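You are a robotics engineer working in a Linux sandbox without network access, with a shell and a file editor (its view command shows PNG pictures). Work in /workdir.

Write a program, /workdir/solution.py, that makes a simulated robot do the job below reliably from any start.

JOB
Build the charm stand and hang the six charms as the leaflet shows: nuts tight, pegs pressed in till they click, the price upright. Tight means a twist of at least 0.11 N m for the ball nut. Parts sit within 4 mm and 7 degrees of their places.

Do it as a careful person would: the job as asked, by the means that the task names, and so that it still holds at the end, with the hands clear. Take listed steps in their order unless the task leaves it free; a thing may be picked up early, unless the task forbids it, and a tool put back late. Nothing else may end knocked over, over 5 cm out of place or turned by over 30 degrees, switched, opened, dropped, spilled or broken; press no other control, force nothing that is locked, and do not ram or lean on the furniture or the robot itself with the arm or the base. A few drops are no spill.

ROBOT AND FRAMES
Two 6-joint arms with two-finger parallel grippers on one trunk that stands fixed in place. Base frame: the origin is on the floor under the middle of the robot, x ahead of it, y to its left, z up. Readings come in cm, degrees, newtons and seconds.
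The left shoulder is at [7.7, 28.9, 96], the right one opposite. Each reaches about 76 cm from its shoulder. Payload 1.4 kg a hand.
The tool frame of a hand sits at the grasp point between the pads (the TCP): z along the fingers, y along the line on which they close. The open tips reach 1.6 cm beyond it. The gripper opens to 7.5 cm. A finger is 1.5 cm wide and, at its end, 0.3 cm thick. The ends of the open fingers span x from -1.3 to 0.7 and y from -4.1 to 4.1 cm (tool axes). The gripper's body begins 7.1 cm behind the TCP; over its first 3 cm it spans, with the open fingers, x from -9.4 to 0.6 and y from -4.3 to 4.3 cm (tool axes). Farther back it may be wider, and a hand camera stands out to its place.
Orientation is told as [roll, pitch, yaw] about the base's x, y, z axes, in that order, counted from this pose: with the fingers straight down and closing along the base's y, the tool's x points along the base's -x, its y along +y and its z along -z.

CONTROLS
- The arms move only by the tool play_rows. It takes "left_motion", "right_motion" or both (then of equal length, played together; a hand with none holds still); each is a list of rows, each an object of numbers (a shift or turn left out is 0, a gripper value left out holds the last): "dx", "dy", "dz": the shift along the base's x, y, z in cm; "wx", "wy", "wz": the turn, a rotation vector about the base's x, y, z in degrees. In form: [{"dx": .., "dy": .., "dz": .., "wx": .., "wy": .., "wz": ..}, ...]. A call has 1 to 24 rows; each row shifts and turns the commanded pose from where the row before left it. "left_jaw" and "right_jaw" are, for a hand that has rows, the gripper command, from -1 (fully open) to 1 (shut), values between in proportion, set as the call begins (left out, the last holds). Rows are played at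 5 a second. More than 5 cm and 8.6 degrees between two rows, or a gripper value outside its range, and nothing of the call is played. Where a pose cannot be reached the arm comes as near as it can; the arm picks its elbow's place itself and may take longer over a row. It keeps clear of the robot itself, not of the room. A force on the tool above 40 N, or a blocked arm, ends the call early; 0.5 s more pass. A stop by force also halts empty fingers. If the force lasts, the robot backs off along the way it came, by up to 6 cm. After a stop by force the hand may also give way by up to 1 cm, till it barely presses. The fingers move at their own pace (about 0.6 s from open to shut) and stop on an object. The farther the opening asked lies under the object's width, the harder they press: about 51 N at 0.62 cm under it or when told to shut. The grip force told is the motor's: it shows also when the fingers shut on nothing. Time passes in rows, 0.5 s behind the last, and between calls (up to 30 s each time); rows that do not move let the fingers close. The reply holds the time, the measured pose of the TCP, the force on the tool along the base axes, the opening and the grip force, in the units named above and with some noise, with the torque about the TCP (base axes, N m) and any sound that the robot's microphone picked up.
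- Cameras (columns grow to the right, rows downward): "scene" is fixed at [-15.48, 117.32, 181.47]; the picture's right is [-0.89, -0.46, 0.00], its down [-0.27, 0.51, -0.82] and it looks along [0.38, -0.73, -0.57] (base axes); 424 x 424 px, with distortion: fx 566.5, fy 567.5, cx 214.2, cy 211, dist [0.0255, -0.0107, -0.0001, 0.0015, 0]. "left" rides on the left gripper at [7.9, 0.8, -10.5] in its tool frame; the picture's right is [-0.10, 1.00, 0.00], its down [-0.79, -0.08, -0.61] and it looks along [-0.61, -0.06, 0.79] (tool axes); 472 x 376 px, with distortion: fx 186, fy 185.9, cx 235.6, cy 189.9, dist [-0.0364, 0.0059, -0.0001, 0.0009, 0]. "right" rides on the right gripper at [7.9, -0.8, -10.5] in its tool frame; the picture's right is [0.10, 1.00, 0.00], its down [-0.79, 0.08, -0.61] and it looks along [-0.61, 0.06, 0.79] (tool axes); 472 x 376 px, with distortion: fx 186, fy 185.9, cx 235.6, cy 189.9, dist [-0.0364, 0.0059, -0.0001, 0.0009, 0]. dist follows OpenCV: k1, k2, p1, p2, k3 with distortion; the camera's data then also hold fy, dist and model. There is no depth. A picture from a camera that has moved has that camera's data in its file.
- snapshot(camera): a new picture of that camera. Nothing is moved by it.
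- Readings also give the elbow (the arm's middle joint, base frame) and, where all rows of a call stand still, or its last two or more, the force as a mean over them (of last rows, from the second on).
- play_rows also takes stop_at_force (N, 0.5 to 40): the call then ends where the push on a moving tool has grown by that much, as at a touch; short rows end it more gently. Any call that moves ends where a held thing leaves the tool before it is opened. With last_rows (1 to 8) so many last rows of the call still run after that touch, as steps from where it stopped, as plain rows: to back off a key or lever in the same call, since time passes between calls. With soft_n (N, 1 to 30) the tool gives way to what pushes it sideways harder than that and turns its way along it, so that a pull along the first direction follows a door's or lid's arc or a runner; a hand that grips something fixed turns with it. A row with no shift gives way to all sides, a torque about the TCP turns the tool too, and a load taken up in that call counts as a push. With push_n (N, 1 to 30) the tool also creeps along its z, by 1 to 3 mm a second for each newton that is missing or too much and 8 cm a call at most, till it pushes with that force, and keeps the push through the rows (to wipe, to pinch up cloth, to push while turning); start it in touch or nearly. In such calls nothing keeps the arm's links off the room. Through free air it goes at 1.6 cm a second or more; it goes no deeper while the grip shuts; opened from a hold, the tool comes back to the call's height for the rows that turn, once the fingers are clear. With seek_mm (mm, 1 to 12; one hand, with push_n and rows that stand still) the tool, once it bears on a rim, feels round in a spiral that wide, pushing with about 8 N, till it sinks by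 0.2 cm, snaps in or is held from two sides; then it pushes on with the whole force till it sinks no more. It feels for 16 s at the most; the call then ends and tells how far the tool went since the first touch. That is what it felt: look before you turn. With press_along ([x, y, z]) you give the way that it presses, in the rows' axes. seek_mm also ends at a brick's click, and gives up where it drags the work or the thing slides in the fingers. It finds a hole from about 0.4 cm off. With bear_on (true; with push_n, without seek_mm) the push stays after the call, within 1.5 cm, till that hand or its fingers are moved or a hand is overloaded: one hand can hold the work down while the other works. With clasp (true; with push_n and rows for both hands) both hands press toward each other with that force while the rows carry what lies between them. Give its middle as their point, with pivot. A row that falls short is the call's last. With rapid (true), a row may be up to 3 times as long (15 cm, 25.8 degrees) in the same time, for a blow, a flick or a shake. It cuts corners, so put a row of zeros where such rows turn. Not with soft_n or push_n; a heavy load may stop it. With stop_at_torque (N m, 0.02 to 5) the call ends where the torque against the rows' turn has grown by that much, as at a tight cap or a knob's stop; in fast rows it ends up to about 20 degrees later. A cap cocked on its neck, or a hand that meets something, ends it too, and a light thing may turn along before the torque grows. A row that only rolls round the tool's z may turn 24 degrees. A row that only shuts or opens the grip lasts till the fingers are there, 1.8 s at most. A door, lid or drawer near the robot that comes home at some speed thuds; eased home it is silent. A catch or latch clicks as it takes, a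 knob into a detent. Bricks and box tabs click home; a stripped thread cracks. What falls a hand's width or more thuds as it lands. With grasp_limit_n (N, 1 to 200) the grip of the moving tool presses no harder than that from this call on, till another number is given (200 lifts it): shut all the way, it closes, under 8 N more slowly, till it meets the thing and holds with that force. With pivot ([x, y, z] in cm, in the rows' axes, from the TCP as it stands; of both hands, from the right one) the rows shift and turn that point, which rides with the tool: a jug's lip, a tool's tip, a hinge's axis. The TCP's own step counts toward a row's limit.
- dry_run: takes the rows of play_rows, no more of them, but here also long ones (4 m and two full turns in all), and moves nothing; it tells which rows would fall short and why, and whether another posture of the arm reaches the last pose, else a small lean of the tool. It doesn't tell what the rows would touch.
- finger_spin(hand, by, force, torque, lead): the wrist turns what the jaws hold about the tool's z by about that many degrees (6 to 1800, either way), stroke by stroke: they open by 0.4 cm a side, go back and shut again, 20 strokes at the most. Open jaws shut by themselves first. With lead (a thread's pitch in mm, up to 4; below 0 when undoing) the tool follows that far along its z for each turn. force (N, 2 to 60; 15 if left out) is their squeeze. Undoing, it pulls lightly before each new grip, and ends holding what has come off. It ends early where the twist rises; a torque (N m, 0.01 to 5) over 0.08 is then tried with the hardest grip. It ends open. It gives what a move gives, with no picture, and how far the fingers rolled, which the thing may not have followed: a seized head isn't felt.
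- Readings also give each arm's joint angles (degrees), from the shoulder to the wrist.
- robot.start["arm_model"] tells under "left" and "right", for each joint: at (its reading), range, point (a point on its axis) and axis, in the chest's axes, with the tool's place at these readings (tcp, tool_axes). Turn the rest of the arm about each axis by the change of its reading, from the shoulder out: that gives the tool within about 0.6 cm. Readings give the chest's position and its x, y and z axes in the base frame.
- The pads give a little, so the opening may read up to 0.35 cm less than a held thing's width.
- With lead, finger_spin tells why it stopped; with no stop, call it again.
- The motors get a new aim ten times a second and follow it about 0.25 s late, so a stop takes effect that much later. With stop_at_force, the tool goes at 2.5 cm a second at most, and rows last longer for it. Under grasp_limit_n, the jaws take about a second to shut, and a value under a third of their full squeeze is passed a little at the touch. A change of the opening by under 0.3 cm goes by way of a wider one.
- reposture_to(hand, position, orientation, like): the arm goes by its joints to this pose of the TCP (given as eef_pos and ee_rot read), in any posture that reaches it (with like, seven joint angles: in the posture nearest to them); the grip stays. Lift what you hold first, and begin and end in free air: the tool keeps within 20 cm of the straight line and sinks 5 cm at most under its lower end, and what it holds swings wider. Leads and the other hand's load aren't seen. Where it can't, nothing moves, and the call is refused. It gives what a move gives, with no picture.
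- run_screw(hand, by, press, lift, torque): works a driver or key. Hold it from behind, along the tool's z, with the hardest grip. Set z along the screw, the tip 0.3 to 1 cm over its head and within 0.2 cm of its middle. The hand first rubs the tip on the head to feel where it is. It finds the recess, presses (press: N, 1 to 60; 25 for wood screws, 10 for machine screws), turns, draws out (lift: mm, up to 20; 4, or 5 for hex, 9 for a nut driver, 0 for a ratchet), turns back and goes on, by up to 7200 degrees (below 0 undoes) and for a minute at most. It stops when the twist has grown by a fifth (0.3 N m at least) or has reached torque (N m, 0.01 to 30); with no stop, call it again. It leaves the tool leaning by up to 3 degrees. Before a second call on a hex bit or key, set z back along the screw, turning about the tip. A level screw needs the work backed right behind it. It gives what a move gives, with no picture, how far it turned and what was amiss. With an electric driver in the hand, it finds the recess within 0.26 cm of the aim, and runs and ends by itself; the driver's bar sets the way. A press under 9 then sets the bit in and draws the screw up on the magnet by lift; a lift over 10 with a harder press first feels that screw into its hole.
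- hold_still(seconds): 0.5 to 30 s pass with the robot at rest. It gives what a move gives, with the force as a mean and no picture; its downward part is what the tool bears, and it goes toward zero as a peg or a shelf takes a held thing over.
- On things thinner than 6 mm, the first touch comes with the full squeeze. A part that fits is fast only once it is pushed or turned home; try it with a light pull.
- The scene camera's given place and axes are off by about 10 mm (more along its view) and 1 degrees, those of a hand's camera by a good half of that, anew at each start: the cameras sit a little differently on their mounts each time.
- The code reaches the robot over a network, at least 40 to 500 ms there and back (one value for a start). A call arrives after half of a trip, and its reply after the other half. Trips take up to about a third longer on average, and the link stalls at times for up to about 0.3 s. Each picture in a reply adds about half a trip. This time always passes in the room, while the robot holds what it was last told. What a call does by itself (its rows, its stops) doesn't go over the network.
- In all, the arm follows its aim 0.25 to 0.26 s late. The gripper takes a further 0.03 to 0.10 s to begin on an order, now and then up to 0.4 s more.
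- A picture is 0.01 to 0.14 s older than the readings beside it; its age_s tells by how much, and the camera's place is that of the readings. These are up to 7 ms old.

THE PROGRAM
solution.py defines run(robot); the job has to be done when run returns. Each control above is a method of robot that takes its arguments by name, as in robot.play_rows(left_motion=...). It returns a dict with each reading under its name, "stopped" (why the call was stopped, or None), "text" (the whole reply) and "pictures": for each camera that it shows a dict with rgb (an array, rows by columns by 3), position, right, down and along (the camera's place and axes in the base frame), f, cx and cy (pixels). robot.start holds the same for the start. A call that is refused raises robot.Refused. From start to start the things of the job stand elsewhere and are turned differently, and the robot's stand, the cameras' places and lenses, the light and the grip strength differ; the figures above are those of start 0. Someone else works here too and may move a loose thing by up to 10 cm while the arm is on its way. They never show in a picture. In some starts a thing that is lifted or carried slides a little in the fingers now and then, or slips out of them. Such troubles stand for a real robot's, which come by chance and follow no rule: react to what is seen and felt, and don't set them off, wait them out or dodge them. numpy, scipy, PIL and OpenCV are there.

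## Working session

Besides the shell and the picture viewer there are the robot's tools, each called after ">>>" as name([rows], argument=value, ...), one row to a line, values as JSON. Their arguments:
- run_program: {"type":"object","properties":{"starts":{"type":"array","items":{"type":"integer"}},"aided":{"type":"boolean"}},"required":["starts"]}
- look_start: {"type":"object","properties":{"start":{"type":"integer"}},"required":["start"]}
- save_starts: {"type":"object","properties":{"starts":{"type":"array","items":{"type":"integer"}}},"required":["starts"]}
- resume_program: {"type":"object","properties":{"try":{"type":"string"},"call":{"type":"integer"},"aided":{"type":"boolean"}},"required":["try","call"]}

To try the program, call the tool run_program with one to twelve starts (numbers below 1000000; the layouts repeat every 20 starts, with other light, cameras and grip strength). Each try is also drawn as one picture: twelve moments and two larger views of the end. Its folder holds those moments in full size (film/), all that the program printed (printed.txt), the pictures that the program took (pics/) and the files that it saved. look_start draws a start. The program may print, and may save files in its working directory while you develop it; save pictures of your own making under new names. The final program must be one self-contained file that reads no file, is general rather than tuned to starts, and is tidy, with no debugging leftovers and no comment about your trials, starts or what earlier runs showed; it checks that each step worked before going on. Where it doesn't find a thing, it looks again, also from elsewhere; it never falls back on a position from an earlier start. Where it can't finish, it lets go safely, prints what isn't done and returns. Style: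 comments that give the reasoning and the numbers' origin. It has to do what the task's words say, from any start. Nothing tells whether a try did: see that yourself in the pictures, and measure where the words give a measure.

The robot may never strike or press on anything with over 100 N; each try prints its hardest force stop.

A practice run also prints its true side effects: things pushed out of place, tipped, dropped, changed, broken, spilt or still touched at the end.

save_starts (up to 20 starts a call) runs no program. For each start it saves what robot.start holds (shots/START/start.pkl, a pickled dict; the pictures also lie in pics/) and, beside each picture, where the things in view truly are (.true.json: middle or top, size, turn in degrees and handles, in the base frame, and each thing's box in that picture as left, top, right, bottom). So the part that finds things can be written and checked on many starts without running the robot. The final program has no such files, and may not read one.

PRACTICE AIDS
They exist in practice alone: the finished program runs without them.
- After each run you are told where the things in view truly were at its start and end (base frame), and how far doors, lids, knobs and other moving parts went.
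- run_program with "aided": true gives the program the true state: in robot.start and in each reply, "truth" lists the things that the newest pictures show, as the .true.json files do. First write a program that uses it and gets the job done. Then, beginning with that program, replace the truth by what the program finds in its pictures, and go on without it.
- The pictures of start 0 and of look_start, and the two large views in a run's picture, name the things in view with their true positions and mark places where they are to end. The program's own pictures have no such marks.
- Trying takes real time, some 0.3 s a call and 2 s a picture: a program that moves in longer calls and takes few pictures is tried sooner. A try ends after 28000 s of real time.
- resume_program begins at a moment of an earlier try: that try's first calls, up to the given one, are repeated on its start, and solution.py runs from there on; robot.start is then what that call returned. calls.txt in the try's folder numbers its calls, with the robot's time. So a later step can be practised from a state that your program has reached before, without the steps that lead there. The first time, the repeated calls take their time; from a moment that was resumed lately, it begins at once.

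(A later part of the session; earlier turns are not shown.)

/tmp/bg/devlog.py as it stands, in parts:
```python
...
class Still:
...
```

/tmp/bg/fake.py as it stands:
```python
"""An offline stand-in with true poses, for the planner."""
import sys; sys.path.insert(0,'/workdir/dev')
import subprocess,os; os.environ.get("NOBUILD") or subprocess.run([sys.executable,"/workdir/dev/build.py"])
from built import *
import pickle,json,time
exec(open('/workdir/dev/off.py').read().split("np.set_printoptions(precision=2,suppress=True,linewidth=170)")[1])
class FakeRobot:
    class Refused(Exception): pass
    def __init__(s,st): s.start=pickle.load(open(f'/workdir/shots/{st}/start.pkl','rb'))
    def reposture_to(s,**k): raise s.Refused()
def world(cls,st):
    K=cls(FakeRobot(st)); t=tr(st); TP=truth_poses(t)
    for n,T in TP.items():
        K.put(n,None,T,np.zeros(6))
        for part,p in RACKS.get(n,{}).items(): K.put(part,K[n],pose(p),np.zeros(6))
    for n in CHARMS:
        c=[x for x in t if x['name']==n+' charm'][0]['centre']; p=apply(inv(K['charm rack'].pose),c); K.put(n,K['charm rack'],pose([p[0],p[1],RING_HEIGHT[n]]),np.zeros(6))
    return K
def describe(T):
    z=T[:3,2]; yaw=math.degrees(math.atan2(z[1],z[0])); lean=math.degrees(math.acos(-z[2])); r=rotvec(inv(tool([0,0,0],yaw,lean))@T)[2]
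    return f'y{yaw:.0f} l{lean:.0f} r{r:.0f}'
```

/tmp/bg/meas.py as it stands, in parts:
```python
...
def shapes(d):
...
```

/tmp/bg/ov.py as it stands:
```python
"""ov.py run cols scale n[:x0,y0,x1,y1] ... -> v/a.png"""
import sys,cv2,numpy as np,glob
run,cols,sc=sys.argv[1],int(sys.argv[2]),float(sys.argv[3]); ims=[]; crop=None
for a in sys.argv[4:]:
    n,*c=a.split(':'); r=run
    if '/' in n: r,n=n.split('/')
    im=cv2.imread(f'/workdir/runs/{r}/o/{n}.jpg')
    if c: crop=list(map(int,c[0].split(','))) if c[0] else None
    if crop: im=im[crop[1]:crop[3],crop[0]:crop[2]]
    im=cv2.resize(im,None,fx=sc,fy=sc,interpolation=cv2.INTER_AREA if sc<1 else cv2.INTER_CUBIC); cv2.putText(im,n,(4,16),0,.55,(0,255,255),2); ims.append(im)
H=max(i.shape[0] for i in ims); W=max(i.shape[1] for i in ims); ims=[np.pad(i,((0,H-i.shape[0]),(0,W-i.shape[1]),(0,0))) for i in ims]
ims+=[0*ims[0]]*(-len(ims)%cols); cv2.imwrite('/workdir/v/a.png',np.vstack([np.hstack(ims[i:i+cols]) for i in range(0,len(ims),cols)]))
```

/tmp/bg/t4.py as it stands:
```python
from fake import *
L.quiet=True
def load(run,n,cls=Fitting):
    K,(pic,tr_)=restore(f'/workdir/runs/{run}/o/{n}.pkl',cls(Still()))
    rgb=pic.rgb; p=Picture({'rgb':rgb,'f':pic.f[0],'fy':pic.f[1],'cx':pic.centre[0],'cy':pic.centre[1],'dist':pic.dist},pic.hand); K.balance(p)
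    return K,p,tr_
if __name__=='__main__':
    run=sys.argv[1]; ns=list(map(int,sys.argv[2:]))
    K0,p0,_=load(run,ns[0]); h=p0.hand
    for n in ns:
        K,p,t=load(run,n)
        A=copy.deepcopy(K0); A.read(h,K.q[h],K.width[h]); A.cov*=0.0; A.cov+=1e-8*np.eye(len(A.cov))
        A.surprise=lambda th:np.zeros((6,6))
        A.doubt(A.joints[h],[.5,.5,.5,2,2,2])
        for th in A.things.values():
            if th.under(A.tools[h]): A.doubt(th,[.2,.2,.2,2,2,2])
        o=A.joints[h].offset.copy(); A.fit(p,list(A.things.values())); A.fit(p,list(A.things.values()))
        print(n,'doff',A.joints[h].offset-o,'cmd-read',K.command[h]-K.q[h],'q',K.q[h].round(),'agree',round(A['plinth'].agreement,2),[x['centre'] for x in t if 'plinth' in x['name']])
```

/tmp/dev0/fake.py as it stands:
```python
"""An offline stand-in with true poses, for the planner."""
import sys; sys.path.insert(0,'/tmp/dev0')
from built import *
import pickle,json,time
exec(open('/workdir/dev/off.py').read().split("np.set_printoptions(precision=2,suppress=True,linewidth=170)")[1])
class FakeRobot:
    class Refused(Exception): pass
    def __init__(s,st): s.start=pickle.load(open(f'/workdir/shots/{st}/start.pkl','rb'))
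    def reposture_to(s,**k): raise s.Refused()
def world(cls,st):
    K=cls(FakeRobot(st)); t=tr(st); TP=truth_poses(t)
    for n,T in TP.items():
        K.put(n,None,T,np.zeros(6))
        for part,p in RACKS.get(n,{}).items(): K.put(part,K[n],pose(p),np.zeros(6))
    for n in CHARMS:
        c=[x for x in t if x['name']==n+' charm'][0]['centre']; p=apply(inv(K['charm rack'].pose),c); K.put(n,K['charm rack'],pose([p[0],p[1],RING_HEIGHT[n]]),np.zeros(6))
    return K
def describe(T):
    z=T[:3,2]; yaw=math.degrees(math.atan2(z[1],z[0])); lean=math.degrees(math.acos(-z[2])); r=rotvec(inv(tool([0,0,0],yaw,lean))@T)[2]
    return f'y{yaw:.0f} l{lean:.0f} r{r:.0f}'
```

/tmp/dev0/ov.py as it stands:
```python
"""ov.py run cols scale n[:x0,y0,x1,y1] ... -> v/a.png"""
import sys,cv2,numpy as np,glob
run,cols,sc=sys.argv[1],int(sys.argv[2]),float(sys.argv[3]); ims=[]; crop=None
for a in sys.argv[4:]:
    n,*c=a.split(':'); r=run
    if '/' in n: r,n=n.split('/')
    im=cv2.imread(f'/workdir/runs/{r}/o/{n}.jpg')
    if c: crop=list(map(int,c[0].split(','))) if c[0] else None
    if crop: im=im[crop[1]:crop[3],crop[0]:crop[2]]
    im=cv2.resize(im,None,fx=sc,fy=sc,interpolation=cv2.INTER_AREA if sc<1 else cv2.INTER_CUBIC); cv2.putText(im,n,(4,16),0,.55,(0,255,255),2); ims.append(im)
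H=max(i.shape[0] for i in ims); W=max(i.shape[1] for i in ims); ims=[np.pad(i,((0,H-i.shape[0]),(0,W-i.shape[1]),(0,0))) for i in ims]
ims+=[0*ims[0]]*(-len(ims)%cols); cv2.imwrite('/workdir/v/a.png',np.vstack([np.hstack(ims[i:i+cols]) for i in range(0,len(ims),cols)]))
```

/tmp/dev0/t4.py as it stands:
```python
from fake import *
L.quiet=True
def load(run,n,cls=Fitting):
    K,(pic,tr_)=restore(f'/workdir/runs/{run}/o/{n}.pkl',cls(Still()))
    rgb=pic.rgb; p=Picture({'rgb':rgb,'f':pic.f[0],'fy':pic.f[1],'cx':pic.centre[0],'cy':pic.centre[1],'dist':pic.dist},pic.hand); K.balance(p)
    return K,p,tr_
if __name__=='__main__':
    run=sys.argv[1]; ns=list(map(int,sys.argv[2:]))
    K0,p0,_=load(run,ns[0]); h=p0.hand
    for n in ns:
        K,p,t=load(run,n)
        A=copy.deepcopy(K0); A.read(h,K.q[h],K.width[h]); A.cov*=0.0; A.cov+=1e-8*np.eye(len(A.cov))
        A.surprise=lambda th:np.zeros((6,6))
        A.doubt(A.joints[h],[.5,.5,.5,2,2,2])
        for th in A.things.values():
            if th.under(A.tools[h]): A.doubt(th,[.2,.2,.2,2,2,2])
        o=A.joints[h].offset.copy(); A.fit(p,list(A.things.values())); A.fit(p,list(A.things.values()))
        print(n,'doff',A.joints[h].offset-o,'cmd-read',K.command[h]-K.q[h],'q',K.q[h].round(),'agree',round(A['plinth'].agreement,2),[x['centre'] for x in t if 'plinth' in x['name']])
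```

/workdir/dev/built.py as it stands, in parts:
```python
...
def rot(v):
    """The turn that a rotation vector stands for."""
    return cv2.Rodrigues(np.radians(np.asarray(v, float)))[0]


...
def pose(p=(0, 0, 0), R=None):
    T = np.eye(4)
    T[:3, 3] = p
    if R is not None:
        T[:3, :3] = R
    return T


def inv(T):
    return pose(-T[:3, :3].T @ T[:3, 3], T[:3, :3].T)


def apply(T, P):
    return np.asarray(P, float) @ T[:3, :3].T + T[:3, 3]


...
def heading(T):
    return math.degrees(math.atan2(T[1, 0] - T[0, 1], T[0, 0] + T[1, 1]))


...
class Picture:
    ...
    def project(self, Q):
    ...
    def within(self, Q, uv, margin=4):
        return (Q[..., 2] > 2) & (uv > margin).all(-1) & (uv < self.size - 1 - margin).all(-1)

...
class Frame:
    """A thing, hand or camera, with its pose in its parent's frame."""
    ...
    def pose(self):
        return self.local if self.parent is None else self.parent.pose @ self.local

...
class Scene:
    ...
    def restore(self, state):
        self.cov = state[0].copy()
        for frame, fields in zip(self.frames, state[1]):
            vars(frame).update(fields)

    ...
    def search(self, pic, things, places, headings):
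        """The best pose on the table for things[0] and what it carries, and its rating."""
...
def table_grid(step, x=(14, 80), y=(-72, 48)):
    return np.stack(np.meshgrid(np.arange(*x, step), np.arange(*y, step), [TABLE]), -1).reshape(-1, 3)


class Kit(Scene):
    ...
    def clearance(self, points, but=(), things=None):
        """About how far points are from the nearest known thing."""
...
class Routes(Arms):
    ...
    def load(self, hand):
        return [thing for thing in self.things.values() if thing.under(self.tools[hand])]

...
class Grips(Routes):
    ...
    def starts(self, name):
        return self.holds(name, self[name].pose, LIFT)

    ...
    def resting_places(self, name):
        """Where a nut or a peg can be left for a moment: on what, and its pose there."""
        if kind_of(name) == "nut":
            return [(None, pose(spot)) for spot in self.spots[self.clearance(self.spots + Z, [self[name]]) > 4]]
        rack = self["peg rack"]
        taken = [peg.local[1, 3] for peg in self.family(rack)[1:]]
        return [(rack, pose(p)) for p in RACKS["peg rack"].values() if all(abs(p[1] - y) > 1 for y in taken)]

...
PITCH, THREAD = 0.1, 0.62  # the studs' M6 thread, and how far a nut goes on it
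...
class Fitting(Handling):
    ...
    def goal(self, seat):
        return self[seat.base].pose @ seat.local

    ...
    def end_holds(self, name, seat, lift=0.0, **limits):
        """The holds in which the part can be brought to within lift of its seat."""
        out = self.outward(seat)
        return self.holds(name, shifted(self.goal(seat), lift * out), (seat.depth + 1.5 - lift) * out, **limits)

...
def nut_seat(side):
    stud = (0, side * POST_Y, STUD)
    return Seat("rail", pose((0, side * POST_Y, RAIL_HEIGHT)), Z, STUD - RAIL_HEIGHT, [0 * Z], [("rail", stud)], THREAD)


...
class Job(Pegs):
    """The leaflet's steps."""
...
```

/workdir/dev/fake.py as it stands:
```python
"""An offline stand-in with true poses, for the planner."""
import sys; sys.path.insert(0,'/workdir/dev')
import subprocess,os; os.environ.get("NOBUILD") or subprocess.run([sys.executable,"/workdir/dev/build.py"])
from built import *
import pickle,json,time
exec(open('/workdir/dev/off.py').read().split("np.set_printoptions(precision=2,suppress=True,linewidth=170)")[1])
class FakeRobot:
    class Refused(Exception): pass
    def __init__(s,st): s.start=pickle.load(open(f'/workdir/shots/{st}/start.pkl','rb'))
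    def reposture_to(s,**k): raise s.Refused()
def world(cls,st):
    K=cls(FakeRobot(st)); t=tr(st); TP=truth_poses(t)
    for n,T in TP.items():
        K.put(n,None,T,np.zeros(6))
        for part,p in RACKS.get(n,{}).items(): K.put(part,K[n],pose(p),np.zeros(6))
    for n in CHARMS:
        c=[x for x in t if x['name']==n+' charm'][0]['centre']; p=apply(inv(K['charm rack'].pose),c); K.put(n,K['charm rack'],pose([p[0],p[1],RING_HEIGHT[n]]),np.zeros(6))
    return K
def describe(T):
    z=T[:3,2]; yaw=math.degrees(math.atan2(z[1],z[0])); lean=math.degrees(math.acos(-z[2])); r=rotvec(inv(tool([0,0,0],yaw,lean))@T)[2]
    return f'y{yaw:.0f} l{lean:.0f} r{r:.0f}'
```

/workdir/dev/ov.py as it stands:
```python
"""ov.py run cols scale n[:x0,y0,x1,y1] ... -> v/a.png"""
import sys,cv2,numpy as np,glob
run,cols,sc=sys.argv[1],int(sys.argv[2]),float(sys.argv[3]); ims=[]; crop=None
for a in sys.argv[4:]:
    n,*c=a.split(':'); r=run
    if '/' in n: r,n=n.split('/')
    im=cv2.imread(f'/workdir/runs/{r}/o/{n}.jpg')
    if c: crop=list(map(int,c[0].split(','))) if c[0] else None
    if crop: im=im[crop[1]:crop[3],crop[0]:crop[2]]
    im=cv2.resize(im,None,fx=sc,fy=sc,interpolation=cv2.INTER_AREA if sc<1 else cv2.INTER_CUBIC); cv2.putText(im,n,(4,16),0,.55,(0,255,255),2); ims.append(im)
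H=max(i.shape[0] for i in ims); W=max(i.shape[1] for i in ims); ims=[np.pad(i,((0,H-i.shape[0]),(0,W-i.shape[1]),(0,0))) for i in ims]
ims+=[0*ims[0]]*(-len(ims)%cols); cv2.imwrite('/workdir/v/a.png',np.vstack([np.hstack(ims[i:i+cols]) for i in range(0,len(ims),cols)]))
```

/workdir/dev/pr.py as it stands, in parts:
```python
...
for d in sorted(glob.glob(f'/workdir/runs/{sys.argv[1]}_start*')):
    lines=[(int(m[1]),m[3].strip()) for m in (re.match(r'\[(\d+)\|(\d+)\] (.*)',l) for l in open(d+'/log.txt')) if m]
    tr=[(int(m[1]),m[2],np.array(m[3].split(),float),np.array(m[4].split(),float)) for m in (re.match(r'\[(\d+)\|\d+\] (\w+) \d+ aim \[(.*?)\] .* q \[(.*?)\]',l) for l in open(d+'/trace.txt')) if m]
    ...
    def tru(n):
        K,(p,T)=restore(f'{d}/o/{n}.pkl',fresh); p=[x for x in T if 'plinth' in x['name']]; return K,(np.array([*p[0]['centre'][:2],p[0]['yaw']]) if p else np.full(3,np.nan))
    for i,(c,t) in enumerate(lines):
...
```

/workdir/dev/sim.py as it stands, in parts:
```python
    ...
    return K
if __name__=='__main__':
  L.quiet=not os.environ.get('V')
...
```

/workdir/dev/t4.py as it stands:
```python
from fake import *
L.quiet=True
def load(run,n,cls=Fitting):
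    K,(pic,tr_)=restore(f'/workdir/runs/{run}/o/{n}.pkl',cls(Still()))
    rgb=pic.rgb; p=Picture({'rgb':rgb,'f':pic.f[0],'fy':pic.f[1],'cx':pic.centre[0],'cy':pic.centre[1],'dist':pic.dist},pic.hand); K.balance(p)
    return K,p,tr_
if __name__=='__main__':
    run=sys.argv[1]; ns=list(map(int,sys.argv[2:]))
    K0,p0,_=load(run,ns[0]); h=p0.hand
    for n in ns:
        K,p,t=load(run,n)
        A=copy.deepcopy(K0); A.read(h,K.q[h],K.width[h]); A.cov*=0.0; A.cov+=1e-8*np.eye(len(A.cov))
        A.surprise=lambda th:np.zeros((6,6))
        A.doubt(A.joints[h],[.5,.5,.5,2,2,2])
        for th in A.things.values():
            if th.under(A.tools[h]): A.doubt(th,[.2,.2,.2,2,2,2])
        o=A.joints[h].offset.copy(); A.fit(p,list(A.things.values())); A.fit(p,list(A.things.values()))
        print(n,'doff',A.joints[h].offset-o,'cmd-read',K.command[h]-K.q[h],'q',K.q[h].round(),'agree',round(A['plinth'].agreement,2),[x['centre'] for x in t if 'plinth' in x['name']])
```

```bash
cd /workdir; cat > dev/lean.py <<'E'
"""true lean of the frame at each step: lean.py RUN"""
import sys,glob,re,pickle,numpy as np
class Dummy:
    def __init__(s,*a,**k): pass
    def __setstate__(s,st): pass
class U(pickle.Unpickler):
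    def persistent_load(s,k): return None
    def find_class(s,m,n): return Dummy if m=='built' else super().find_class(m,n)
def tru(d,n):
    try: return U(open(f'{d}/o/{n}.pkl','rb')).load()[1][1]
    except Exception as e: return None
def lean(t):
    if not t: return None
    g=lambda k:[x for x in t if k in x['name']]
    P=g('plinth'); R=g('rail')
    if not P or not R: return None
    a=np.radians(P[0]['yaw']); d=np.array(R[0]['centre'])-P[0]['centre']
    if d[2]<13 or d[2]>15.5: return None
    return d[0]*np.cos(a)+d[1]*np.sin(a)-2.2
if __name__=='__main__':
  for d in sorted(glob.glob(f'/workdir/runs/{sys.argv[1]}*')):
    n=0; out=[]; last=[]
    for l in open(d+'/log.txt'):
        m=re.search(r'LOOK (\d+)',l)
        if m: n=int(m[1]); last=(last+[n])[-3:]
        m=re.search(r'\] DONE (.*?) \d+ s',l)
        if m and m[1]!='draw':
            v=next((x for x in (lean(tru(d,k)) for k in (n+1,n+2,n)) if x is not None),None)
            if v is not None: out.append(f"{m[1].replace('left ','l').replace('right ','r').replace('nut ','').replace('peg ','p')[:4]} {v:.2f}")
    print(d[-3:],' '.join(out))
E
python3 dev/lean.py 043; grep -h -E "FAILED|GAVE" runs/043_start109/log.txt | cut -c1-200; grep -c . runs/043_start100/calls.txt; grep -c snapshot runs/043_start100/calls.txt
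```

```text
100 rail -2.24 lon -2.24 ltig -2.24 ron -2.24 rtig -2.18 pric -2.18 p1 -2.17 p2 -2.21 p3 -2.13 p4 -2.13 p5 -2.13 p6 -2.13 star -2.14 flow -2.14 clou -2.14 butt -2.14 tree -2.14 hous -2.14 head -2.13
101 rail -2.20 lon -2.20 ltig -2.16 ron -2.22 rtig -2.10 pric -2.14 p1 -2.14 p2 -2.18 p3 -2.14 p4 -2.14 p5 -2.14 p6 -2.14 star -2.14 flow -2.14 clou -2.14 butt -2.14 tree -2.14 hous -2.14 head -2.13
103 rail -2.16 lon -2.16 ltig -2.13 ron -2.23 rtig -2.14 pric -2.17 p1 -2.09 p2 -2.10 p3 -2.20 p4 -2.10 p5 -2.17 p6 -2.07 star -2.07 flow -2.07 clou -2.07 butt -2.07 tree -2.07 hous -2.06 head -2.09
107 rail -2.18 lon -2.17 ltig -2.22 ron -2.25 rtig -2.14 pric -2.14 p1 -2.18 p2 -2.17 p3 -2.28 p4 -2.17 p5 -2.18 p6 -2.18 star -2.18 flow -2.18 clou -2.18 butt -2.18 tree -2.18 hous -2.18 head -2.18
109 rail -2.15 lon -2.15 ltig -2.17 pric -2.09 p1 -2.09 p2 -2.19 p3 -2.12 p4 -2.12 p5 -2.12 p6 -2.13 star -2.13 flow -2.13
111 rail -2.22 lon -2.11 ltig -2.10 ron -2.14 rtig -2.13 pric -2.14 p1 -2.98 p2 -3.09 p3 -2.90
112 rail -2.22 lon -2.11 ltig -2.20 ron -2.20 rtig -2.10 pric -2.20 p1 -2.27 p3 -2.25 p5 -2.16
113 rail -2.17 lon -2.17 ltig -2.31 ron -2.31 rtig -2.29 pric -2.30 p1 -2.25 p2 -2.25 p3 -2.21 p4 -2.32 p5 -2.22 p6 -2.21 star -2.21 flow -2.21 clou -2.21 butt -2.21 tree -2.21 hous -2.21 head -2.20
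114 rail -2.16 lon -2.16 ltig -2.26 ron -2.20 rtig -2.18 pric -2.18 p1 -2.17 p2 -2.20 p3 -2.17 p4 -2.20 p5 -2.12 p6 -2.12 star -2.12 flow -2.18 clou -2.18 butt -2.18 tree -2.18 hous -2.18 head -2.16
115 rail -2.24 lon -2.18 ltig -2.19 ron -2.19 rtig -2.14 pric -2.14 p1 -2.09
116 rail -2.26 lon -2.26 ltig -2.22 ron -2.22 rtig -2.15 pric -2.18 p1 -2.18 p2 -2.12 p3 -2.16 p4 -2.16 p5 -2.02 p6 -2.19 star -2.19 flow -2.11 clou -2.11 butt -2.11 tree -2.11 hous -2.11 head -2.11
118 rail -2.25 lon -2.14 ltig -2.21 ron -2.11 rtig -2.18 pric -2.15 p1 -2.96 p2 -2.13 p4 -2.13 p5 -2.09 star -2.09 flow -2.09 clou -2.07
[342|790] FAILED start_nut ('nut 1',) no way to hold it start_nut>fetch>chain_of
[352|808] FAILED start_nut ('nut 1',) no way to hold it start_nut>fetch>chain_of
[360|816] FAILED start_nut ('nut 1',) no way to hold it start_nut>fetch>chain_of
[368|825] FAILED start_nut ('nut 1',) no way to hold it start_nut>fetch>chain_of
[376|834] FAILED start_nut ('nut 1',) no way to hold it start_nut>fetch>chain_of
[384|844] GAVE UP right nut on Failed('no way to hold it')
[384|844] FAILED tighten ('nut 1',) out of reach tighten>sweep
[392|851] FAILED tighten ('nut 1',) out of reach tighten>sweep
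[400|858] FAILED tighten ('nut 1',) out of reach tighten>sweep
[408|866] FAILED tighten ('nut 1',) out of reach tighten>sweep
[416|873] FAILED tighten ('nut 1',) out of reach tighten>sweep
[424|880] GAVE UP right nut tight Failed('out of reach')
[861|1570] FAILED hang ('cloud',) stopped in row 10 (right hand): the held thing left the tool; the commanded pose is now the measured one hang>hover>bring>travel>glide>play
[877|1599] FAILED hang ('cloud',) the cloud is lost find
[892|1630] FAILED hang ('cloud',) the cloud is lost find
[908|1663] FAILED hang ('cloud',) the cloud is lost find
[925|1697] FAILED hang ('cloud',) the cloud is lost find
[936|1714] GAVE UP cloud Failed('the cloud is lost')
1321
390
```

```bash
cd /workdir; grep END runs/043_start100/log.txt | cut -d' ' -f3- ; grep END runs/043_start103/log.txt | cut -d' ' -f3- | head -8; cat dev/summ.py
```

```text
stand plinth [58.2, -5.0, 74.9] -96.0 0
stand post [61.8, 8.9, 82.9] -97.0 0
stand post [59.0, -19.3, 82.9] 83.0 0
peg rail [60.4, -5.3, 89.5] -96.0 90
star charm [59.7, 6.4, 87.0] -98.0 0
flower charm [58.5, 1.9, 87.0] -97.0 1
cloud charm [58.2, -2.7, 87.4] -93.0 1
butterfly charm [57.7, -7.3, 87.0] -96.0 1
tree charm [56.9, -11.9, 87.0] -94.0 1
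house charm [56.5, -16.4, 87.1] -95.0 1
header sign [60.5, -5.3, 92.2] -96.0 0
price board [54.8, -4.6, 77.1] -96.0 0
ball nut [59.0, -19.3, 91.8] -79.0 0
ball nut [61.8, 8.9, 91.8] 101.0 0
charm peg [58.9, 6.4, 89.5] -96.0 91
charm peg [57.5, -7.3, 89.4] -97.0 91
stand plinth [60.6, 1.5, 74.9] -74.0 0
stand post [58.7, 15.6, 82.9] -75.0 2
stand post [66.4, -11.7, 82.9] 105.0 2
peg rail [62.4, 1.9, 89.5] -74.0 92
star charm [56.7, 12.3, 87.0] -71.0 2
flower charm [58.0, 7.8, 87.0] -74.0 2
cloud charm [59.4, 3.5, 87.4] -74.0 2
butterfly charm [60.5, -1.0, 87.0] -76.0 1
import sys,re,glob
for d in sorted(glob.glob(f'/workdir/runs/{sys.argv[1]}_start*'),key=lambda d:int(d.split('start')[-1])):
    out=[]; pk=0; t0=0
    for l in open(d+'/log.txt'):
        m=re.match(r'\[(\d+)\|(\d+)\] (.*)',l)
        if not m: continue
        c,t,s=int(m[1]),int(m[2]),m[3]
        if s.startswith('STEP'): t0=t; pk=0
        elif s.startswith('PECK'): pk+=1
        elif s.startswith('DONE') and t>t0: out.append(f"{re.sub(r' [0-9]+ s cpu.*','',s[5:])} {t-t0}s"+(f'/{pk}' if pk>1 else ''))
        elif s.startswith('FAILED'): out.append(f'!{c} '+re.sub(r'^FAILED \S+ \(.*?\) ','',s)[:90])
        elif s.startswith(('GAVE','CRASH','LATE','ASTRAY')): out.append(f'#{c} '+s[:70])
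    print(d.split('start')[-1]+':',' | '.join(out))
```

```bash
cd /workdir; sed -i "s/a=np.radians(P\[0\]\['yaw'\]);/a=np.radians((P[0]['yaw']+180)%180-90);/" dev/lean.py; python3 dev/lean.py 043
```

```text
100 rail -0.00 lon -0.00 ltig -0.00 ron -0.00 rtig 0.00 pric 0.00 p1 0.02 p2 0.02 p3 0.02 p4 0.02 p5 0.02 p6 0.02 star 0.12 flow 0.12 clou 0.12 butt 0.12 tree 0.12 hous 0.12 head 0.02
101 rail -0.00 lon -0.00 ltig 0.10 ron 0.00 rtig -0.00 pric 0.00 p1 0.10 p2 0.00 p3 0.00 p4 0.00 p5 0.00 p6 0.00 star 0.00 flow 0.00 clou 0.00 butt 0.00 tree 0.00 hous 0.00 head -0.40
103 rail -0.02 lon -0.02 ltig 0.08 ron 0.11 rtig 0.18 pric 0.08 p1 -0.14 p2 -0.04 p3 -0.02 p4 -0.04 p5 0.08 p6 0.05 star 0.05 flow 0.05 clou 0.05 butt 0.05 tree 0.05 hous -0.26 head -0.36
107 rail 0.00 lon -0.10 ltig 0.10 ron 0.00 rtig 0.12 pric 0.12 p1 0.12 p2 0.02 p3 0.11 p4 0.02 p5 0.00 p6 0.10 star 0.10 flow 0.10 clou 0.10 butt 0.10 tree 0.10 hous 0.10 head 0.10
109 rail -0.06 lon -0.06 ltig 0.15 pric 0.03 p1 0.03 p2 0.06 p3 -0.06 p4 -0.06 p5 -0.06 p6 0.04 star 0.04 flow 0.04
111 rail -0.09 lon 0.00 ltig 0.10 ron 0.10 rtig 0.20 pric 0.10 p1 -0.09 p2 1.41 p3 0.41
112 rail -0.09 lon 0.00 ltig 0.10 ron 0.10 rtig 0.10 pric 0.10 p1 2.25 p3 2.02 p5 2.05
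113 rail 0.02 lon 0.02 ltig 0.01 ron 0.01 rtig 0.02 pric 0.12 p1 -0.19 p2 -0.19 p3 0.02 p4 0.11 p5 0.12 p6 0.02 star 0.02 flow 0.02 clou 0.02 butt 0.02 tree 0.02 hous 0.02 head -0.08
114 rail -0.00 lon -0.00 ltig 0.10 ron 0.10 rtig 0.10 pric 0.10 p1 -0.20 p2 -0.20 p3 -0.30 p4 -0.20 p5 0.11 p6 0.11 star 0.11 flow 0.00 clou 0.00 butt 0.00 tree 0.00 hous 0.00 head -0.40
115 rail 0.10 lon 0.00 ltig 0.01 ron 0.01 rtig 0.12 pric 0.12 p1 0.11
116 rail -0.10 lon -0.10 ltig 0.00 ron 0.00 rtig 0.00 pric 0.00 p1 0.00 p2 0.05 p3 0.05 p4 0.05 p5 0.10 p6 0.05 star 0.05 flow 0.11 clou 0.11 butt 0.11 tree 0.11 hous 0.11 head -0.21
118 rail -0.09 lon 0.10 ltig 0.01 ron 0.00 rtig 0.10 pric 0.00 p1 1.16 p2 0.04 p4 0.04 p5 0.03 star 0.03 flow 0.03 clou 0.13
```

```bash
cd /workdir/dev; cat t12.py | head -30; cat t13.py | head -30; cat > t21.py <<'E'
from fake import *
L.quiet=True
K,_=restore('/workdir/runs/043_start109/ck_left_nut_tight.pkl',Job(Still()))
n='nut 1'; seat=nut_seat(-1)
print(K[n].pose[:3,3],K['plinth'].pose[:3,3],K['kit rack'].pose[:3,3],heading(K['kit rack'].pose))
S=K.starts(n); E=K.end_holds(n,seat,lift=THREAD)
for h in S: print('S',h.hand,round(h.cost,1),describe(K[n].pose@h.turn@h.grip.pose),h.grip.pose[:3,3])
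for h in E: print('E',h.hand,round(h.cost,1),describe(K.goal(seat)@h.turn@h.grip.pose),h.grip.pose[:3,3])
print(K.resting_places(n) and [p[1][:2,3].round() for p in K.resting_places(n)])
E
python3 t21.py
```

```text
from sim import *
L.quiet=True
def ld(f,st):
    K0=make(st); K,ex=restore(f'/tmp/sim_{f}.pkl',K0); K.robot=K0.robot; K.robot.K=K; K.robot.q=dict(K.q); K.robot.cmd=dict(K.command); K.robot.w=dict(K.width); K.st=st; return K,ex
def show_holds(K,H,place,n=6):
    print('  ',len(H),[(h.hand[0],round(float(h.cost),1),tuple(h.grip.pose[:3,3].round(1).tolist()),describe(place@h.turn@h.grip.pose)) for h in H[:n]])
if __name__=='__main__':
    K,_=ld('0_right_post_0',0); n='post 1'; print(K.holder(n),K['plinth'].pose[:2,3],K[n].pose[:3,3])
    show_holds(K,K.starts(n),K[n].pose); s=post_seat(-1); show_holds(K,K.end_holds(n,s),K.goal(s))
    K,_=ld('9_star_0',9); n='star'; print(K.holder(n),K['plinth'].pose[:2,3],K[n].pose[:3,3],heading(K[n].pose))
    show_holds(K,K.starts(n),K[n].pose); s=charm_seat(0); show_holds(K,K.end_holds(n,s,slack=1.2),K.goal(s))
from t12 import *
import glob
def culprit(K,hand,q,width):
    B=K.arm(hand,q,width); load=[(t.shape,B[2][1]@inv(K.tools[hand].pose)@t.pose) for t in K.load(hand)]
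    named={f'fixed{i}':[b] for i,b in enumerate(K.fixed)}; named.update({n:[(t.shape,t.pose)] for n,t in K.things.items() if not t.under(K.tools[hand])}); named['other']=K.arm(OTHER[hand],K.q[OTHER[hand]],K.width[OTHER[hand]])
    r=[(round(float(Obstacles(o).room([b],3)),2),n,'fore wrist palm f0 f1 load load'.split()[i]) for n,o in named.items() for i,b in enumerate(B+load)]
    return sorted(r)[:3]
if __name__=='__main__':
  for f in sorted(glob.glob('/tmp/sim_*_0.pkl'),key=os.path.getmtime)[-22:]:
    f=f[9:-4]; st=int(f.split('_')[0]); K,ex=ld(f,st)
    if ex is None: continue
    hand,goal,width=ex; t=time.time()
    try: K.route(hand,goal,width); continue
    except NoWay: pass
    print(f,hand,'%.0fs'%(time.time()-t),'q',K.q[hand].round(),'goal',goal.round(),'w',round(width,1),'\n   start',culprit(K,hand,K.q[hand],width),'\n   goal',culprit(K,hand,goal,width))
[73.86 -9.62 74.  ] [58.52  1.91 74.  ] [43.39 30.29 74.  ] -0.7292737491965281
E left 0.6 y-32 l90 r0 [-1.1   0.    1.44]
E left 0.6 y-32 l90 r0 [1.1  0.   1.45]
E right 0.6 y13 l90 r0 [-1.1   0.    1.44]
E right 0.6 y13 l80 r0 [-1.06  0.    1.63]
E right 0.6 y13 l70 r0 [-0.98  0.    1.81]
E right 0.6 y13 l60 r0 [-0.88  0.    1.98]
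E right 0.6 y13 l60 r0 [0.88 0.   1.98]
E right 0.6 y-17 l70 r0 [0.98 0.   1.81]
E right 0.6 y-2 l80 r0 [1.06 0.   1.63]
E right 0.6 y-17 l90 r0 [1.1  0.   1.45]
E left 0.6 y-32 l80 r0 [-1.06  0.    1.63]
E left 0.6 y-32 l80 r0 [1.06 0.   1.63]
E right 0.6 y13 l50 r0 [-0.75  0.    2.12]
E right 0.6 y13 l50 r0 [0.75 0.   2.12]
E left 1.0 y-32 l70 r0 [-0.98  0.    1.81]
E left 1.0 y-32 l70 r0 [0.98 0.   1.81]
E left 2.0 y-32 l100 r0 [-1.11  0.    1.25]
E left 2.0 y-32 l100 r0 [1.11 0.   1.25]
E left 2.4 y-17 l110 r0 [-1.08  0.    1.06]
E left 2.4 y-17 l110 r0 [1.08 0.   1.06]
E right 2.6 y-32 l100 r0 [-1.11  0.    1.25]
E right 2.6 y-32 l100 r0 [1.11 0.   1.25]
E right 2.6 y-19 l85 r-15 [ 1.08 -0.06  1.78]
E right 2.6 y56 l95 r15 [-1.11 -0.01  1.6 ]
E right 2.6 y-20 l80 r-15 [ 1.06 -0.09  1.87]
E left 2.6 y-35 l80 r-15 [ 1.06 -0.09  1.87]
E right 2.6 y-21 l75 r-15 [ 1.02 -0.11  1.96]
E right 2.7 y-23 l71 r-16 [ 0.98 -0.13  2.05]
E right 2.7 y13 l90 r15 [-1.1  -0.04  1.69]
E right 2.7 y14 l85 r15 [-1.08 -0.06  1.78]
E right 2.7 y15 l80 r15 [-1.06 -0.09  1.87]
E right 2.7 y17 l76 r16 [-1.02 -0.11  1.96]
E right 2.7 y18 l71 r16 [-0.98 -0.13  2.05]
E right 2.7 y-9 l66 r-16 [ 0.94 -0.15  2.13]
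E right 2.7 y20 l66 r17 [-0.94 -0.15  2.13]
E left 2.7 y-36 l75 r-15 [ 1.02 -0.11  1.96]
E left 2.8 y-34 l85 r-15 [ 1.08 -0.06  1.78]
E right 2.8 y21 l61 r17 [-0.88 -0.17  2.2 ]
E left 2.8 y-21 l104 r16 [-1.1   0.04  1.41]
E right 2.8 y23 l56 r18 [-0.82 -0.19  2.27]
E left 2.8 y-35 l100 r15 [-1.11  0.01  1.5 ]
E left 2.8 y-34 l95 r15 [-1.11 -0.01  1.6 ]
E left 2.8 y-32 l90 r15 [-1.1  -0.04  1.69]
E left 2.8 y-46 l85 r15 [-1.08 -0.06  1.78]
E right 2.8 y-17 l90 r-15 [ 1.1  -0.04  1.69]
E right 2.8 y10 l52 r19 [-0.75 -0.21  2.34]
E right 2.8 y31 l52 r-19 [ 0.75 -0.21  2.34]
E left 2.8 y-45 l80 r15 [-1.06 -0.09  1.87]
E left 2.9 y-43 l75 r16 [-1.02 -0.11  1.96]
E left 3.0 y-38 l71 r-16 [ 0.98 -0.13  2.05]
E right 3.0 y12 l47 r21 [-0.68 -0.23  2.4 ]
E right 3.0 y28 l47 r-21 [ 0.68 -0.23  2.4 ]
E right 3.1 y55 l100 r15 [-1.11  0.01  1.5 ]
E left 3.1 y-23 l109 r16 [-1.08  0.06  1.32]
E left 3.2 y-42 l71 r16 [-0.98 -0.13  2.05]
E right 3.3 y19 l61 r-17 [ 0.88 -0.17  2.2 ]
E right 3.3 y-16 l95 r-15 [ 1.11 -0.01  1.6 ]
E left 3.3 y-16 l95 r-15 [ 1.11 -0.01  1.6 ]
E right 3.4 y3 l56 r-18 [ 0.82 -0.19  2.27]
E left 3.8 y-32 l90 r-15 [ 1.1  -0.04  1.69]
E right 3.9 y26 l42 r-23 [ 0.6  -0.24  2.45]
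E left 3.9 y-15 l100 r-15 [1.11 0.01 1.5 ]
E right 3.9 y15 l42 r23 [-0.6  -0.24  2.45]
E left 4.0 y-40 l66 r17 [-0.94 -0.15  2.13]
E left 4.0 y-24 l114 r17 [-1.06  0.09  1.23]
E left 4.1 y-24 l66 r-16 [ 0.94 -0.15  2.13]
E right 4.3 y-15 l100 r-15 [1.11 0.01 1.5 ]
E left 4.6 y3 l109 r-16 [1.08 0.06 1.32]
E left 5.0 y-11 l119 r17 [-1.03  0.11  1.14]
E left 5.1 y-13 l104 r-15 [1.1  0.04 1.41]
E left 7.1 y-13 l124 r18 [-0.98  0.13  1.06]
E left 8.0 y5 l114 r-16 [1.06 0.09 1.23]
[array([ 37., -18.]), array([ 37., -14.]), array([ 37., -10.]), array([37., -6.]), array([37., -2.]), array([37.,  2.]), array([37.,  6.]), array([37., 10.])]
```

```bash
cd /workdir; grep -n -E "BETTER nut|strayed\? nut|search nut|^.*survey" runs/043_start109/log.txt | cut -c1-170 | head -50; grep -h -E "BETTER" runs/043_start*/log.txt | awk '{print $3,$4}' | sed 's/ [0-9]*$//' | sort | uniq -c
```

```text
6:[5|6]    search nut 0 0.97 [33.06 36.22]
7:[5|6]    search nut 1 0.55 [ 72.48 -17.22]
11:[5|6] survey 0 {'plinth': 1, 'kit rack': 1, 'peg rack': 1, 'rail': 1, 'charm rack': 1, 'nut 0': 1, 'nut 1': 0}
12:[7|12]    search nut 1 0.56 [73.61 -5.43]
15:[7|12] survey 1 {'plinth': 2, 'kit rack': 2, 'peg rack': 2, 'rail': 2, 'charm rack': 2, 'nut 0': 1, 'nut 1': 0}
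16:[9|16]    search nut 1 0.59 [ 74.23 -12.29]
18:[9|16] survey 2 {'plinth': 3, 'kit rack': 2, 'peg rack': 3, 'rail': 3, 'charm rack': 3, 'nut 0': 1, 'nut 1': 0}
19:[11|19]    search nut 1 0.63 [73.94 -8.75]
24:[11|19] survey 3 {'plinth': 4, 'kit rack': 3, 'peg rack': 4, 'rail': 4, 'charm rack': 4, 'nut 0': 2, 'nut 1': 1}
27:[13|23]    strayed? nut 1 0.43 0.6 (3.759184298208594, 5.72688024071002e-06)
29:[13|23] survey 4 {'plinth': 5, 'kit rack': 4, 'peg rack': 5, 'rail': 5, 'charm rack': 5, 'nut 0': 2, 'nut 1': 1}
30:[15|27]    strayed? nut 1 0.67 0.65 (0.3287675416932951, 8.984824711580165e-06)
32:[15|27] survey 5 {'plinth': 6, 'kit rack': 5, 'peg rack': 6, 'rail': 5, 'charm rack': 6, 'nut 0': 2, 'nut 1': 2}
33:[15|27] CHECKPOINT survey call 15
36:[17|34]    strayed? nut 1 0.0 0.63 (8.690794824409346, 8.562622528359629e-06)
48:[25|47]    strayed? nut 1 0.0 0.6 (8.44697470002316, 8.099601948039328e-06)
52:[29|55]    strayed? nut 1 0.0 0.69 (12.120096365586006, 7.631407601383084e-06)
53:[29|55]    BETTER nut 1 0 24 [21  7] [75.93  3.61]
55:[30|55]    strayed? nut 1 0.0 0.81 (9.700440138212663, 0.012797296387209656)
56:[30|55]    BETTER nut 1 0 32 [20 13] [74.35 13.21]
62:[34|62]    strayed? nut 1 0.0 0.74 (11.149883947528053, 0.00797337025234776)
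64:[34|62]    BETTER nut 1 0 20 [19 11] [77.12  2.52]
66:[35|62]    strayed? nut 1 0.0 0.83 (11.390500226653762, 4.9903293542514704e-05)
67:[35|62]    BETTER nut 1 0 33 [21 14] [74.44 13.28]
70:[38|67]    strayed? nut 1 0.0 0.74 (12.651963427509104, 0.0006520383545319826)
71:[38|67]    BETTER nut 1 0 20 [18 11] [79.08  1.56]
73:[39|67]    strayed? nut 1 0.0 0.83 (13.21539360997776, 0.004301838210525299)
74:[39|67]    BETTER nut 1 0 32 [21 14] [74.53 13.37]
77:[43|73]    strayed? nut 1 0.0 0.67 (10.836692675889342, 0.013253409380128913)
78:[43|73]    BETTER nut 1 0 19 [16  7] [77.62  3.31]
80:[44|73]    strayed? nut 1 0.0 0.81 (10.899101752596076, 0.004013630069522172)
81:[44|73]    BETTER nut 1 0 31 [22 14] [74.58 13.49]
87:[48|85]    strayed? nut 1 0.0 0.29 (9.294338110911008, 0.009912698965731203)
90:[50|87]    strayed? nut 1 0.0 0.3 (12.875546173912433, 0.007005307637683647)
94:[56|97]    strayed? nut 1 0.0 0.26 (13.35786150538361, 0.005773277850376015)
97:[59|100]    strayed? nut 1 0.0 0.26 (13.428807264159424, 0.006400922035708013)
101:[64|106]    strayed? nut 1 0.0 0.28 (14.377950444457893, 0.005375391828600217)
114:[68|134]    strayed? nut 1 0.0 0.8 (13.295712692445885, 0.0042664751365740165)
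117:[68|134]    BETTER nut 1 0 21 [19 12] [77.87  0.77]
130:[77|151]    strayed? nut 1 0.22 0.62 (8.217931631644754, 0.020113428595329007)
133:[80|158]    strayed? nut 1 0.0 0.61 (6.2313068063123165, 0.022565198502080188)
137:[82|161]    strayed? nut 1 0.0 0.64 (6.905838794743051, 0.023255630700383716)
142:[87|168]    strayed? nut 1 0.0 0.65 (7.071612652153307, 0.02467997256692848)
147:[93|187]    strayed? nut 1 0.12 0.63 (8.82784952713374, 0.024405349735743747)
150:[95|190]    strayed? nut 1 0.0 0.6 (8.59214164543526, 0.024711827957181288)
155:[100|197]    strayed? nut 1 0.1 0.61 (8.748464113558265, 0.02337193898395344)
161:[106|218]    strayed? nut 1 0.0 0.64 (5.019374571659084, 0.024073130629453463)
164:[109|220]    strayed? nut 1 0.0 0.73 (4.9006102870948265, 0.02502795421828088)
171:[115|228]    strayed? nut 1 0.0 0.74 (4.566846111461827, 0.02150807686757392)
172:[115|228]    BETTER nut 1 3 16 [16 10] [73.98 -2.3 ]
      2 kit rack
     17 nut
      5 peg rack
      5 plinth
      1 rail
     32 refit
```

```bash
cd /workdir/dev; cat > t22.py <<'E'
from fake import *
for st in range(20):
    K=world(Job,st); P=K['plinth'].pose
    if P[0,0]<0: P=P@pose(R=rot([0,0,180]))
    print(st,[apply(inv(P),K[n].pose[:3,3])[:2].round().tolist() for n in ('nut 0','nut 1')],[round(float(K.clearance(K[n].pose[None,:3,3]+Z,[K[n]])[0]),1) for n in ('nut 0','nut 1')],end=' | ')
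E
NOBUILD=1 python3 t22.py; python3 ov.py 043_start109 3 0.5 1 2 3 4 5 6; grep -h "search nut" ../runs/04[3]_start*/log.txt ../runs/039*/log.txt| awk '{print $5}' | sort -n | tr '\n' ' '
```

```text
0 [[-25.0, 35.0], [-10.0, 36.0]] [4.9, 3.6] | 1 [[-12.0, 15.0], [-11.0, 10.0]] [4.0, 3.3] | 2 [[-20.0, 26.0], [-20.0, 17.0]] [7.7, 4.1] | 3 [[-13.0, 17.0], [-18.0, 29.0]] [4.7, 7.1] | 4 [[-28.0, 31.0], [-13.0, 12.0]] [5.8, 4.7] | 5 [[-13.0, 37.0], [16.0, 38.0]] [3.2, 6.3] | 6 [[-20.0, 37.0], [-10.0, 13.0]] [7.2, 4.2] | 7 [[-24.0, 22.0], [-28.0, 31.0]] [4.6, 5.8] | 8 [[-29.0, 17.0], [-23.0, 15.0]] [4.9, 4.6] | 9 [[-10.0, 14.0], [-28.0, 32.0]] [5.3, 7.9] | 10 [[-8.0, 36.0], [-20.0, 34.0]] [3.7, 4.8] | 11 [[-15.0, 30.0], [-24.0, 21.0]] [7.6, 11.4] | 12 [[-22.0, 26.0], [-22.0, 35.0]] [3.8, 7.1] | 13 [[-20.0, 16.0], [-25.0, 31.0]] [4.7, 6.6] | 14 [[12.0, 26.0], [-25.0, 30.0]] [9.1, 7.5] | 15 [[-19.0, 15.0], [-20.0, 34.0]] [4.7, 5.1] | 16 [[12.0, 18.0], [-7.0, 37.0]] [6.1, 5.5] | 17 [[-20.0, 19.0], [-18.0, 29.0]] [3.6, 8.5] | 18 [[-25.0, 25.0], [-20.0, 10.0]] [7.5, 4.8] | 19 [[-23.0, 18.0], [-25.0, 30.0]] [3.9, 5.5] | 0.41 0.49 0.55 0.56 0.58 0.58 0.59 0.61 0.62 0.63 0.63 0.65 0.67 0.68 0.78 0.83 0.84 0.86 0.86 0.87 0.88 0.88 0.89 0.89 0.9 0.9 0.9 0.9 0.91 0.91 0.92 0.92 0.92 0.93 0.93 0.93 0.94 0.94 0.94 0.94 0.94 0.94 0.94 0.95 0.95 0.95 0.96 0.96 0.96 0.96 0.96 0.97 0.97 0.97 0.97 0.98 0.98 0.98 0.99 
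```

View /workdir/v/a.png

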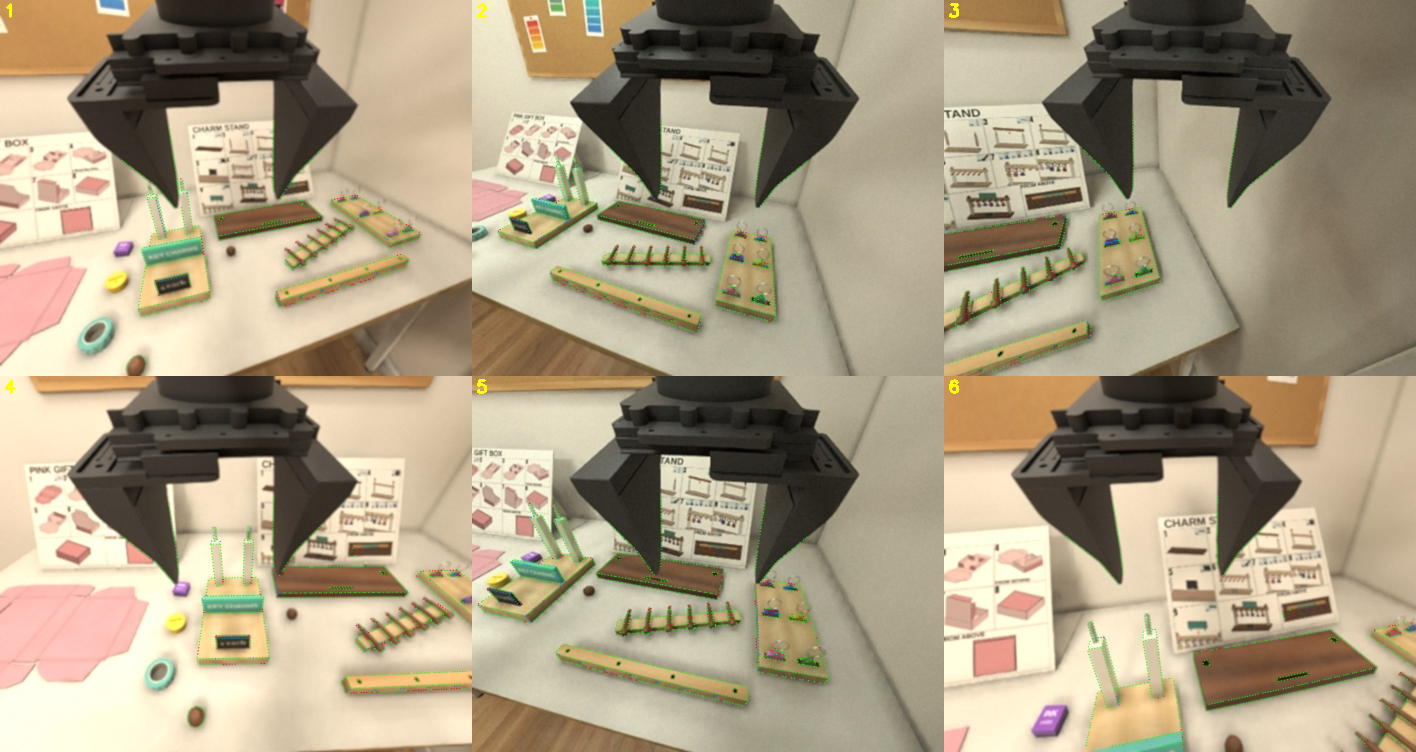

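```bash
cd /workdir/dev; cat > t23.py <<'E'
from t4 import *
for n in (1,2,4,5):
    K,p,t=load('043_start109',n,Job)
    for x in t:
        if 'nut' in x['name']:
            c=np.array(x['centre']); Q=apply(inv(K.eyes[p.hand].pose),c+[[0,0,0],[0,.5,0],[0,-.5,0],[0,0,.6],[0,0,-.6]]); uv=p.project(Q)
            if not p.within(Q,uv).all(): continue
            m=p.map(M['walnut']); u,v=np.int32(uv[0]); w=p.tint[v-12:v+13,u-12:u+13]; dark=w[...,2]<np.percentile(w[...,2],6)
            th=Frame('nut',K.shapes['nut']); T,r=K.search(p,[th],table_grid(.6,(c[0]-4,c[0]+4),(c[1]-4,c[1]+4)),[0])
            print(n,c,'tint',np.median(w[dark],0),'like',np.median(m[v-12:v+13,u-12:u+13][dark]).round(2),'rating',round(r,2),T[:2,3] if T is not None else None)
E
NOBUILD=1 python3 t23.py; grep -E "search nut" ../runs/043_start*/log.txt ../runs/039*/log.txt | awk '$5<0.8' | cut -c8-90
```

```text
1 [51.1 17.3 75.2] tint [ 0.23  0.18 -1.17] like 0.98 rating 0.49 [50.25 17.95]
1 [33.4 35.7 75.2] tint [ 0.29  0.22 -0.98] like 0.98 rating 0.97 [33.01 36.2 ]
2 [51.1 17.3 75.2] tint [ 0.22  0.2  -1.12] like 0.9 rating 0.61 [51.37 16.4 ]
4 [51.1 17.3 75.2] tint [ 0.24  0.18 -1.  ] like 0.97 rating 0.76 [51.18 17.13]
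4 [33.4 35.7 75.2] tint [ 0.29  0.24 -0.88] like 0.95 rating 0.96 [33.3  35.72]
5 [51.1 17.3 75.2] tint [ 0.23  0.21 -1.22] like 0.87 rating 0.78 [51.24 17.24]
/043_start100/log.txt:[5|6]    search nut 1 0.78 [56.07 29.55]
/043_start109/log.txt:[5|6]    search nut 1 0.55 [ 72.48 -17.22]
/043_start109/log.txt:[7|12]    search nut 1 0.56 [73.61 -5.43]
/043_start109/log.txt:[9|16]    search nut 1 0.59 [ 74.23 -12.29]
/043_start109/log.txt:[11|19]    search nut 1 0.63 [73.94 -8.75]
/043_start114/log.txt:[5|7]    search nut 0 0.67 [30.31 24.97]
/043_start114/log.txt:[5|7]    search nut 1 0.62 [ 75.67 -30.55]
/043_start114/log.txt:[13|25]    search nut 1 0.68 [ 73.27 -29.72]
/043_start114/log.txt:[18|37]    search nut 1 0.63 [ 70.03 -20.18]
/043_start116/log.txt:[5|6]    search nut 1 0.61 [74.16 16.64]
/039_start91/log.txt:[5|6]    search nut 1 0.58 [ 75.45 -18.25]
/039_start96/log.txt:[5|7]    search nut 1 0.58 [33.21 40.64]
/039_start96/log.txt:[7|13]    search nut 1 0.41 [78.35 -2.79]
/039_start96/log.txt:[9|18]    search nut 1 0.49 [78.46 -2.18]
/039_start96/log.txt:[11|22]    search nut 1 0.65 [ 80.3  -19.73]
```

```bash
cd /workdir; grep -c "left the tool" runs/*/log.txt | grep -v ":0"; grep -h -B3 -A3 "left the tool" runs/043_start109/log.txt | cut -c1-220 | head -20; grep -c " clasp " runs/*/log.txt | awk -F: '{s+=$2} END {print s}'; grep -E "surprise (post|rail|nut|peg [0-9]|price|header|star|flower|cloud|butt|tree|house)" runs/043*/log.txt | awk '{print $1}' | cut -d: -f1 | uniq -c | tr '\n' ' '; ls runs/043_start109 | head -40 | tr '\n' ' '; cat runs/043_start109/printed.txt | tail -5 | cut -c1-300
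```

```text
runs/030_start2/log.txt:3
runs/033_start23/log.txt:6
runs/038_start73/log.txt:2
runs/043_start109/log.txt:2
[858|1564] LOOK 275 right cloud:0.93/41 nut1:0.00/13
[858|1564]   PICKED cloud 41 0.93 3.61
[858|1564] PLAN cloud right 0 [-0.69  0.04  0.36] [ 0.73  0.01 -0.69] NoneType [np.float64(0.7734062066274472)]
[859|1568]   !! play_rows stopped in row 10 (right hand): the held thing left the tool; the commanded pose is now the measured one
[861|1570] FAILED hang ('cloud',) stopped in row 10 (right hand): the held thing left the tool; the commanded pose is now the measured one hang>hover>bring>travel>glide>play
[865|1572] LOOK 276 left peg1:0.48/29 peg2:0.46/13 peg3:0.50/6 peg5:0.43/7
[866|1572]    strayed? charm rack 0.64 0.19 (0.8849916697468988, 4.441023557524759)
[866|1572]    strayed? nut 1 0.33 0.63 (6.842940946733553, 0.011377850492480914)
664
      8 runs/043_start100/log.txt       4 runs/043_start101/log.txt       3 runs/043_start103/log.txt       2 runs/043_start107/log.txt       6 runs/043_start109/log.txt      17 runs/043_start111/log.txt       3 runs/043_start112/log.txt       4 runs/043_start113/log.txt      11 runs/043_start114/log.txt       2 runs/043_start115/log.txt       5 runs/043_start116/log.txt       4 runs/043_start118/log.txt calls.txt ck_draw.pkl ck_flower.pkl ck_left_nut_on.pkl ck_left_nut_tight.pkl ck_left_post.pkl ck_peg_1.pkl ck_peg_2.pkl ck_peg_3.pkl ck_peg_4.pkl ck_peg_5.pkl ck_peg_6.pkl ck_price.pkl ck_rail.pkl ck_right_post.pkl ck_star.pkl ck_survey.pkl film film.png log.txt o printed.txt solution.py trace.txt 
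```

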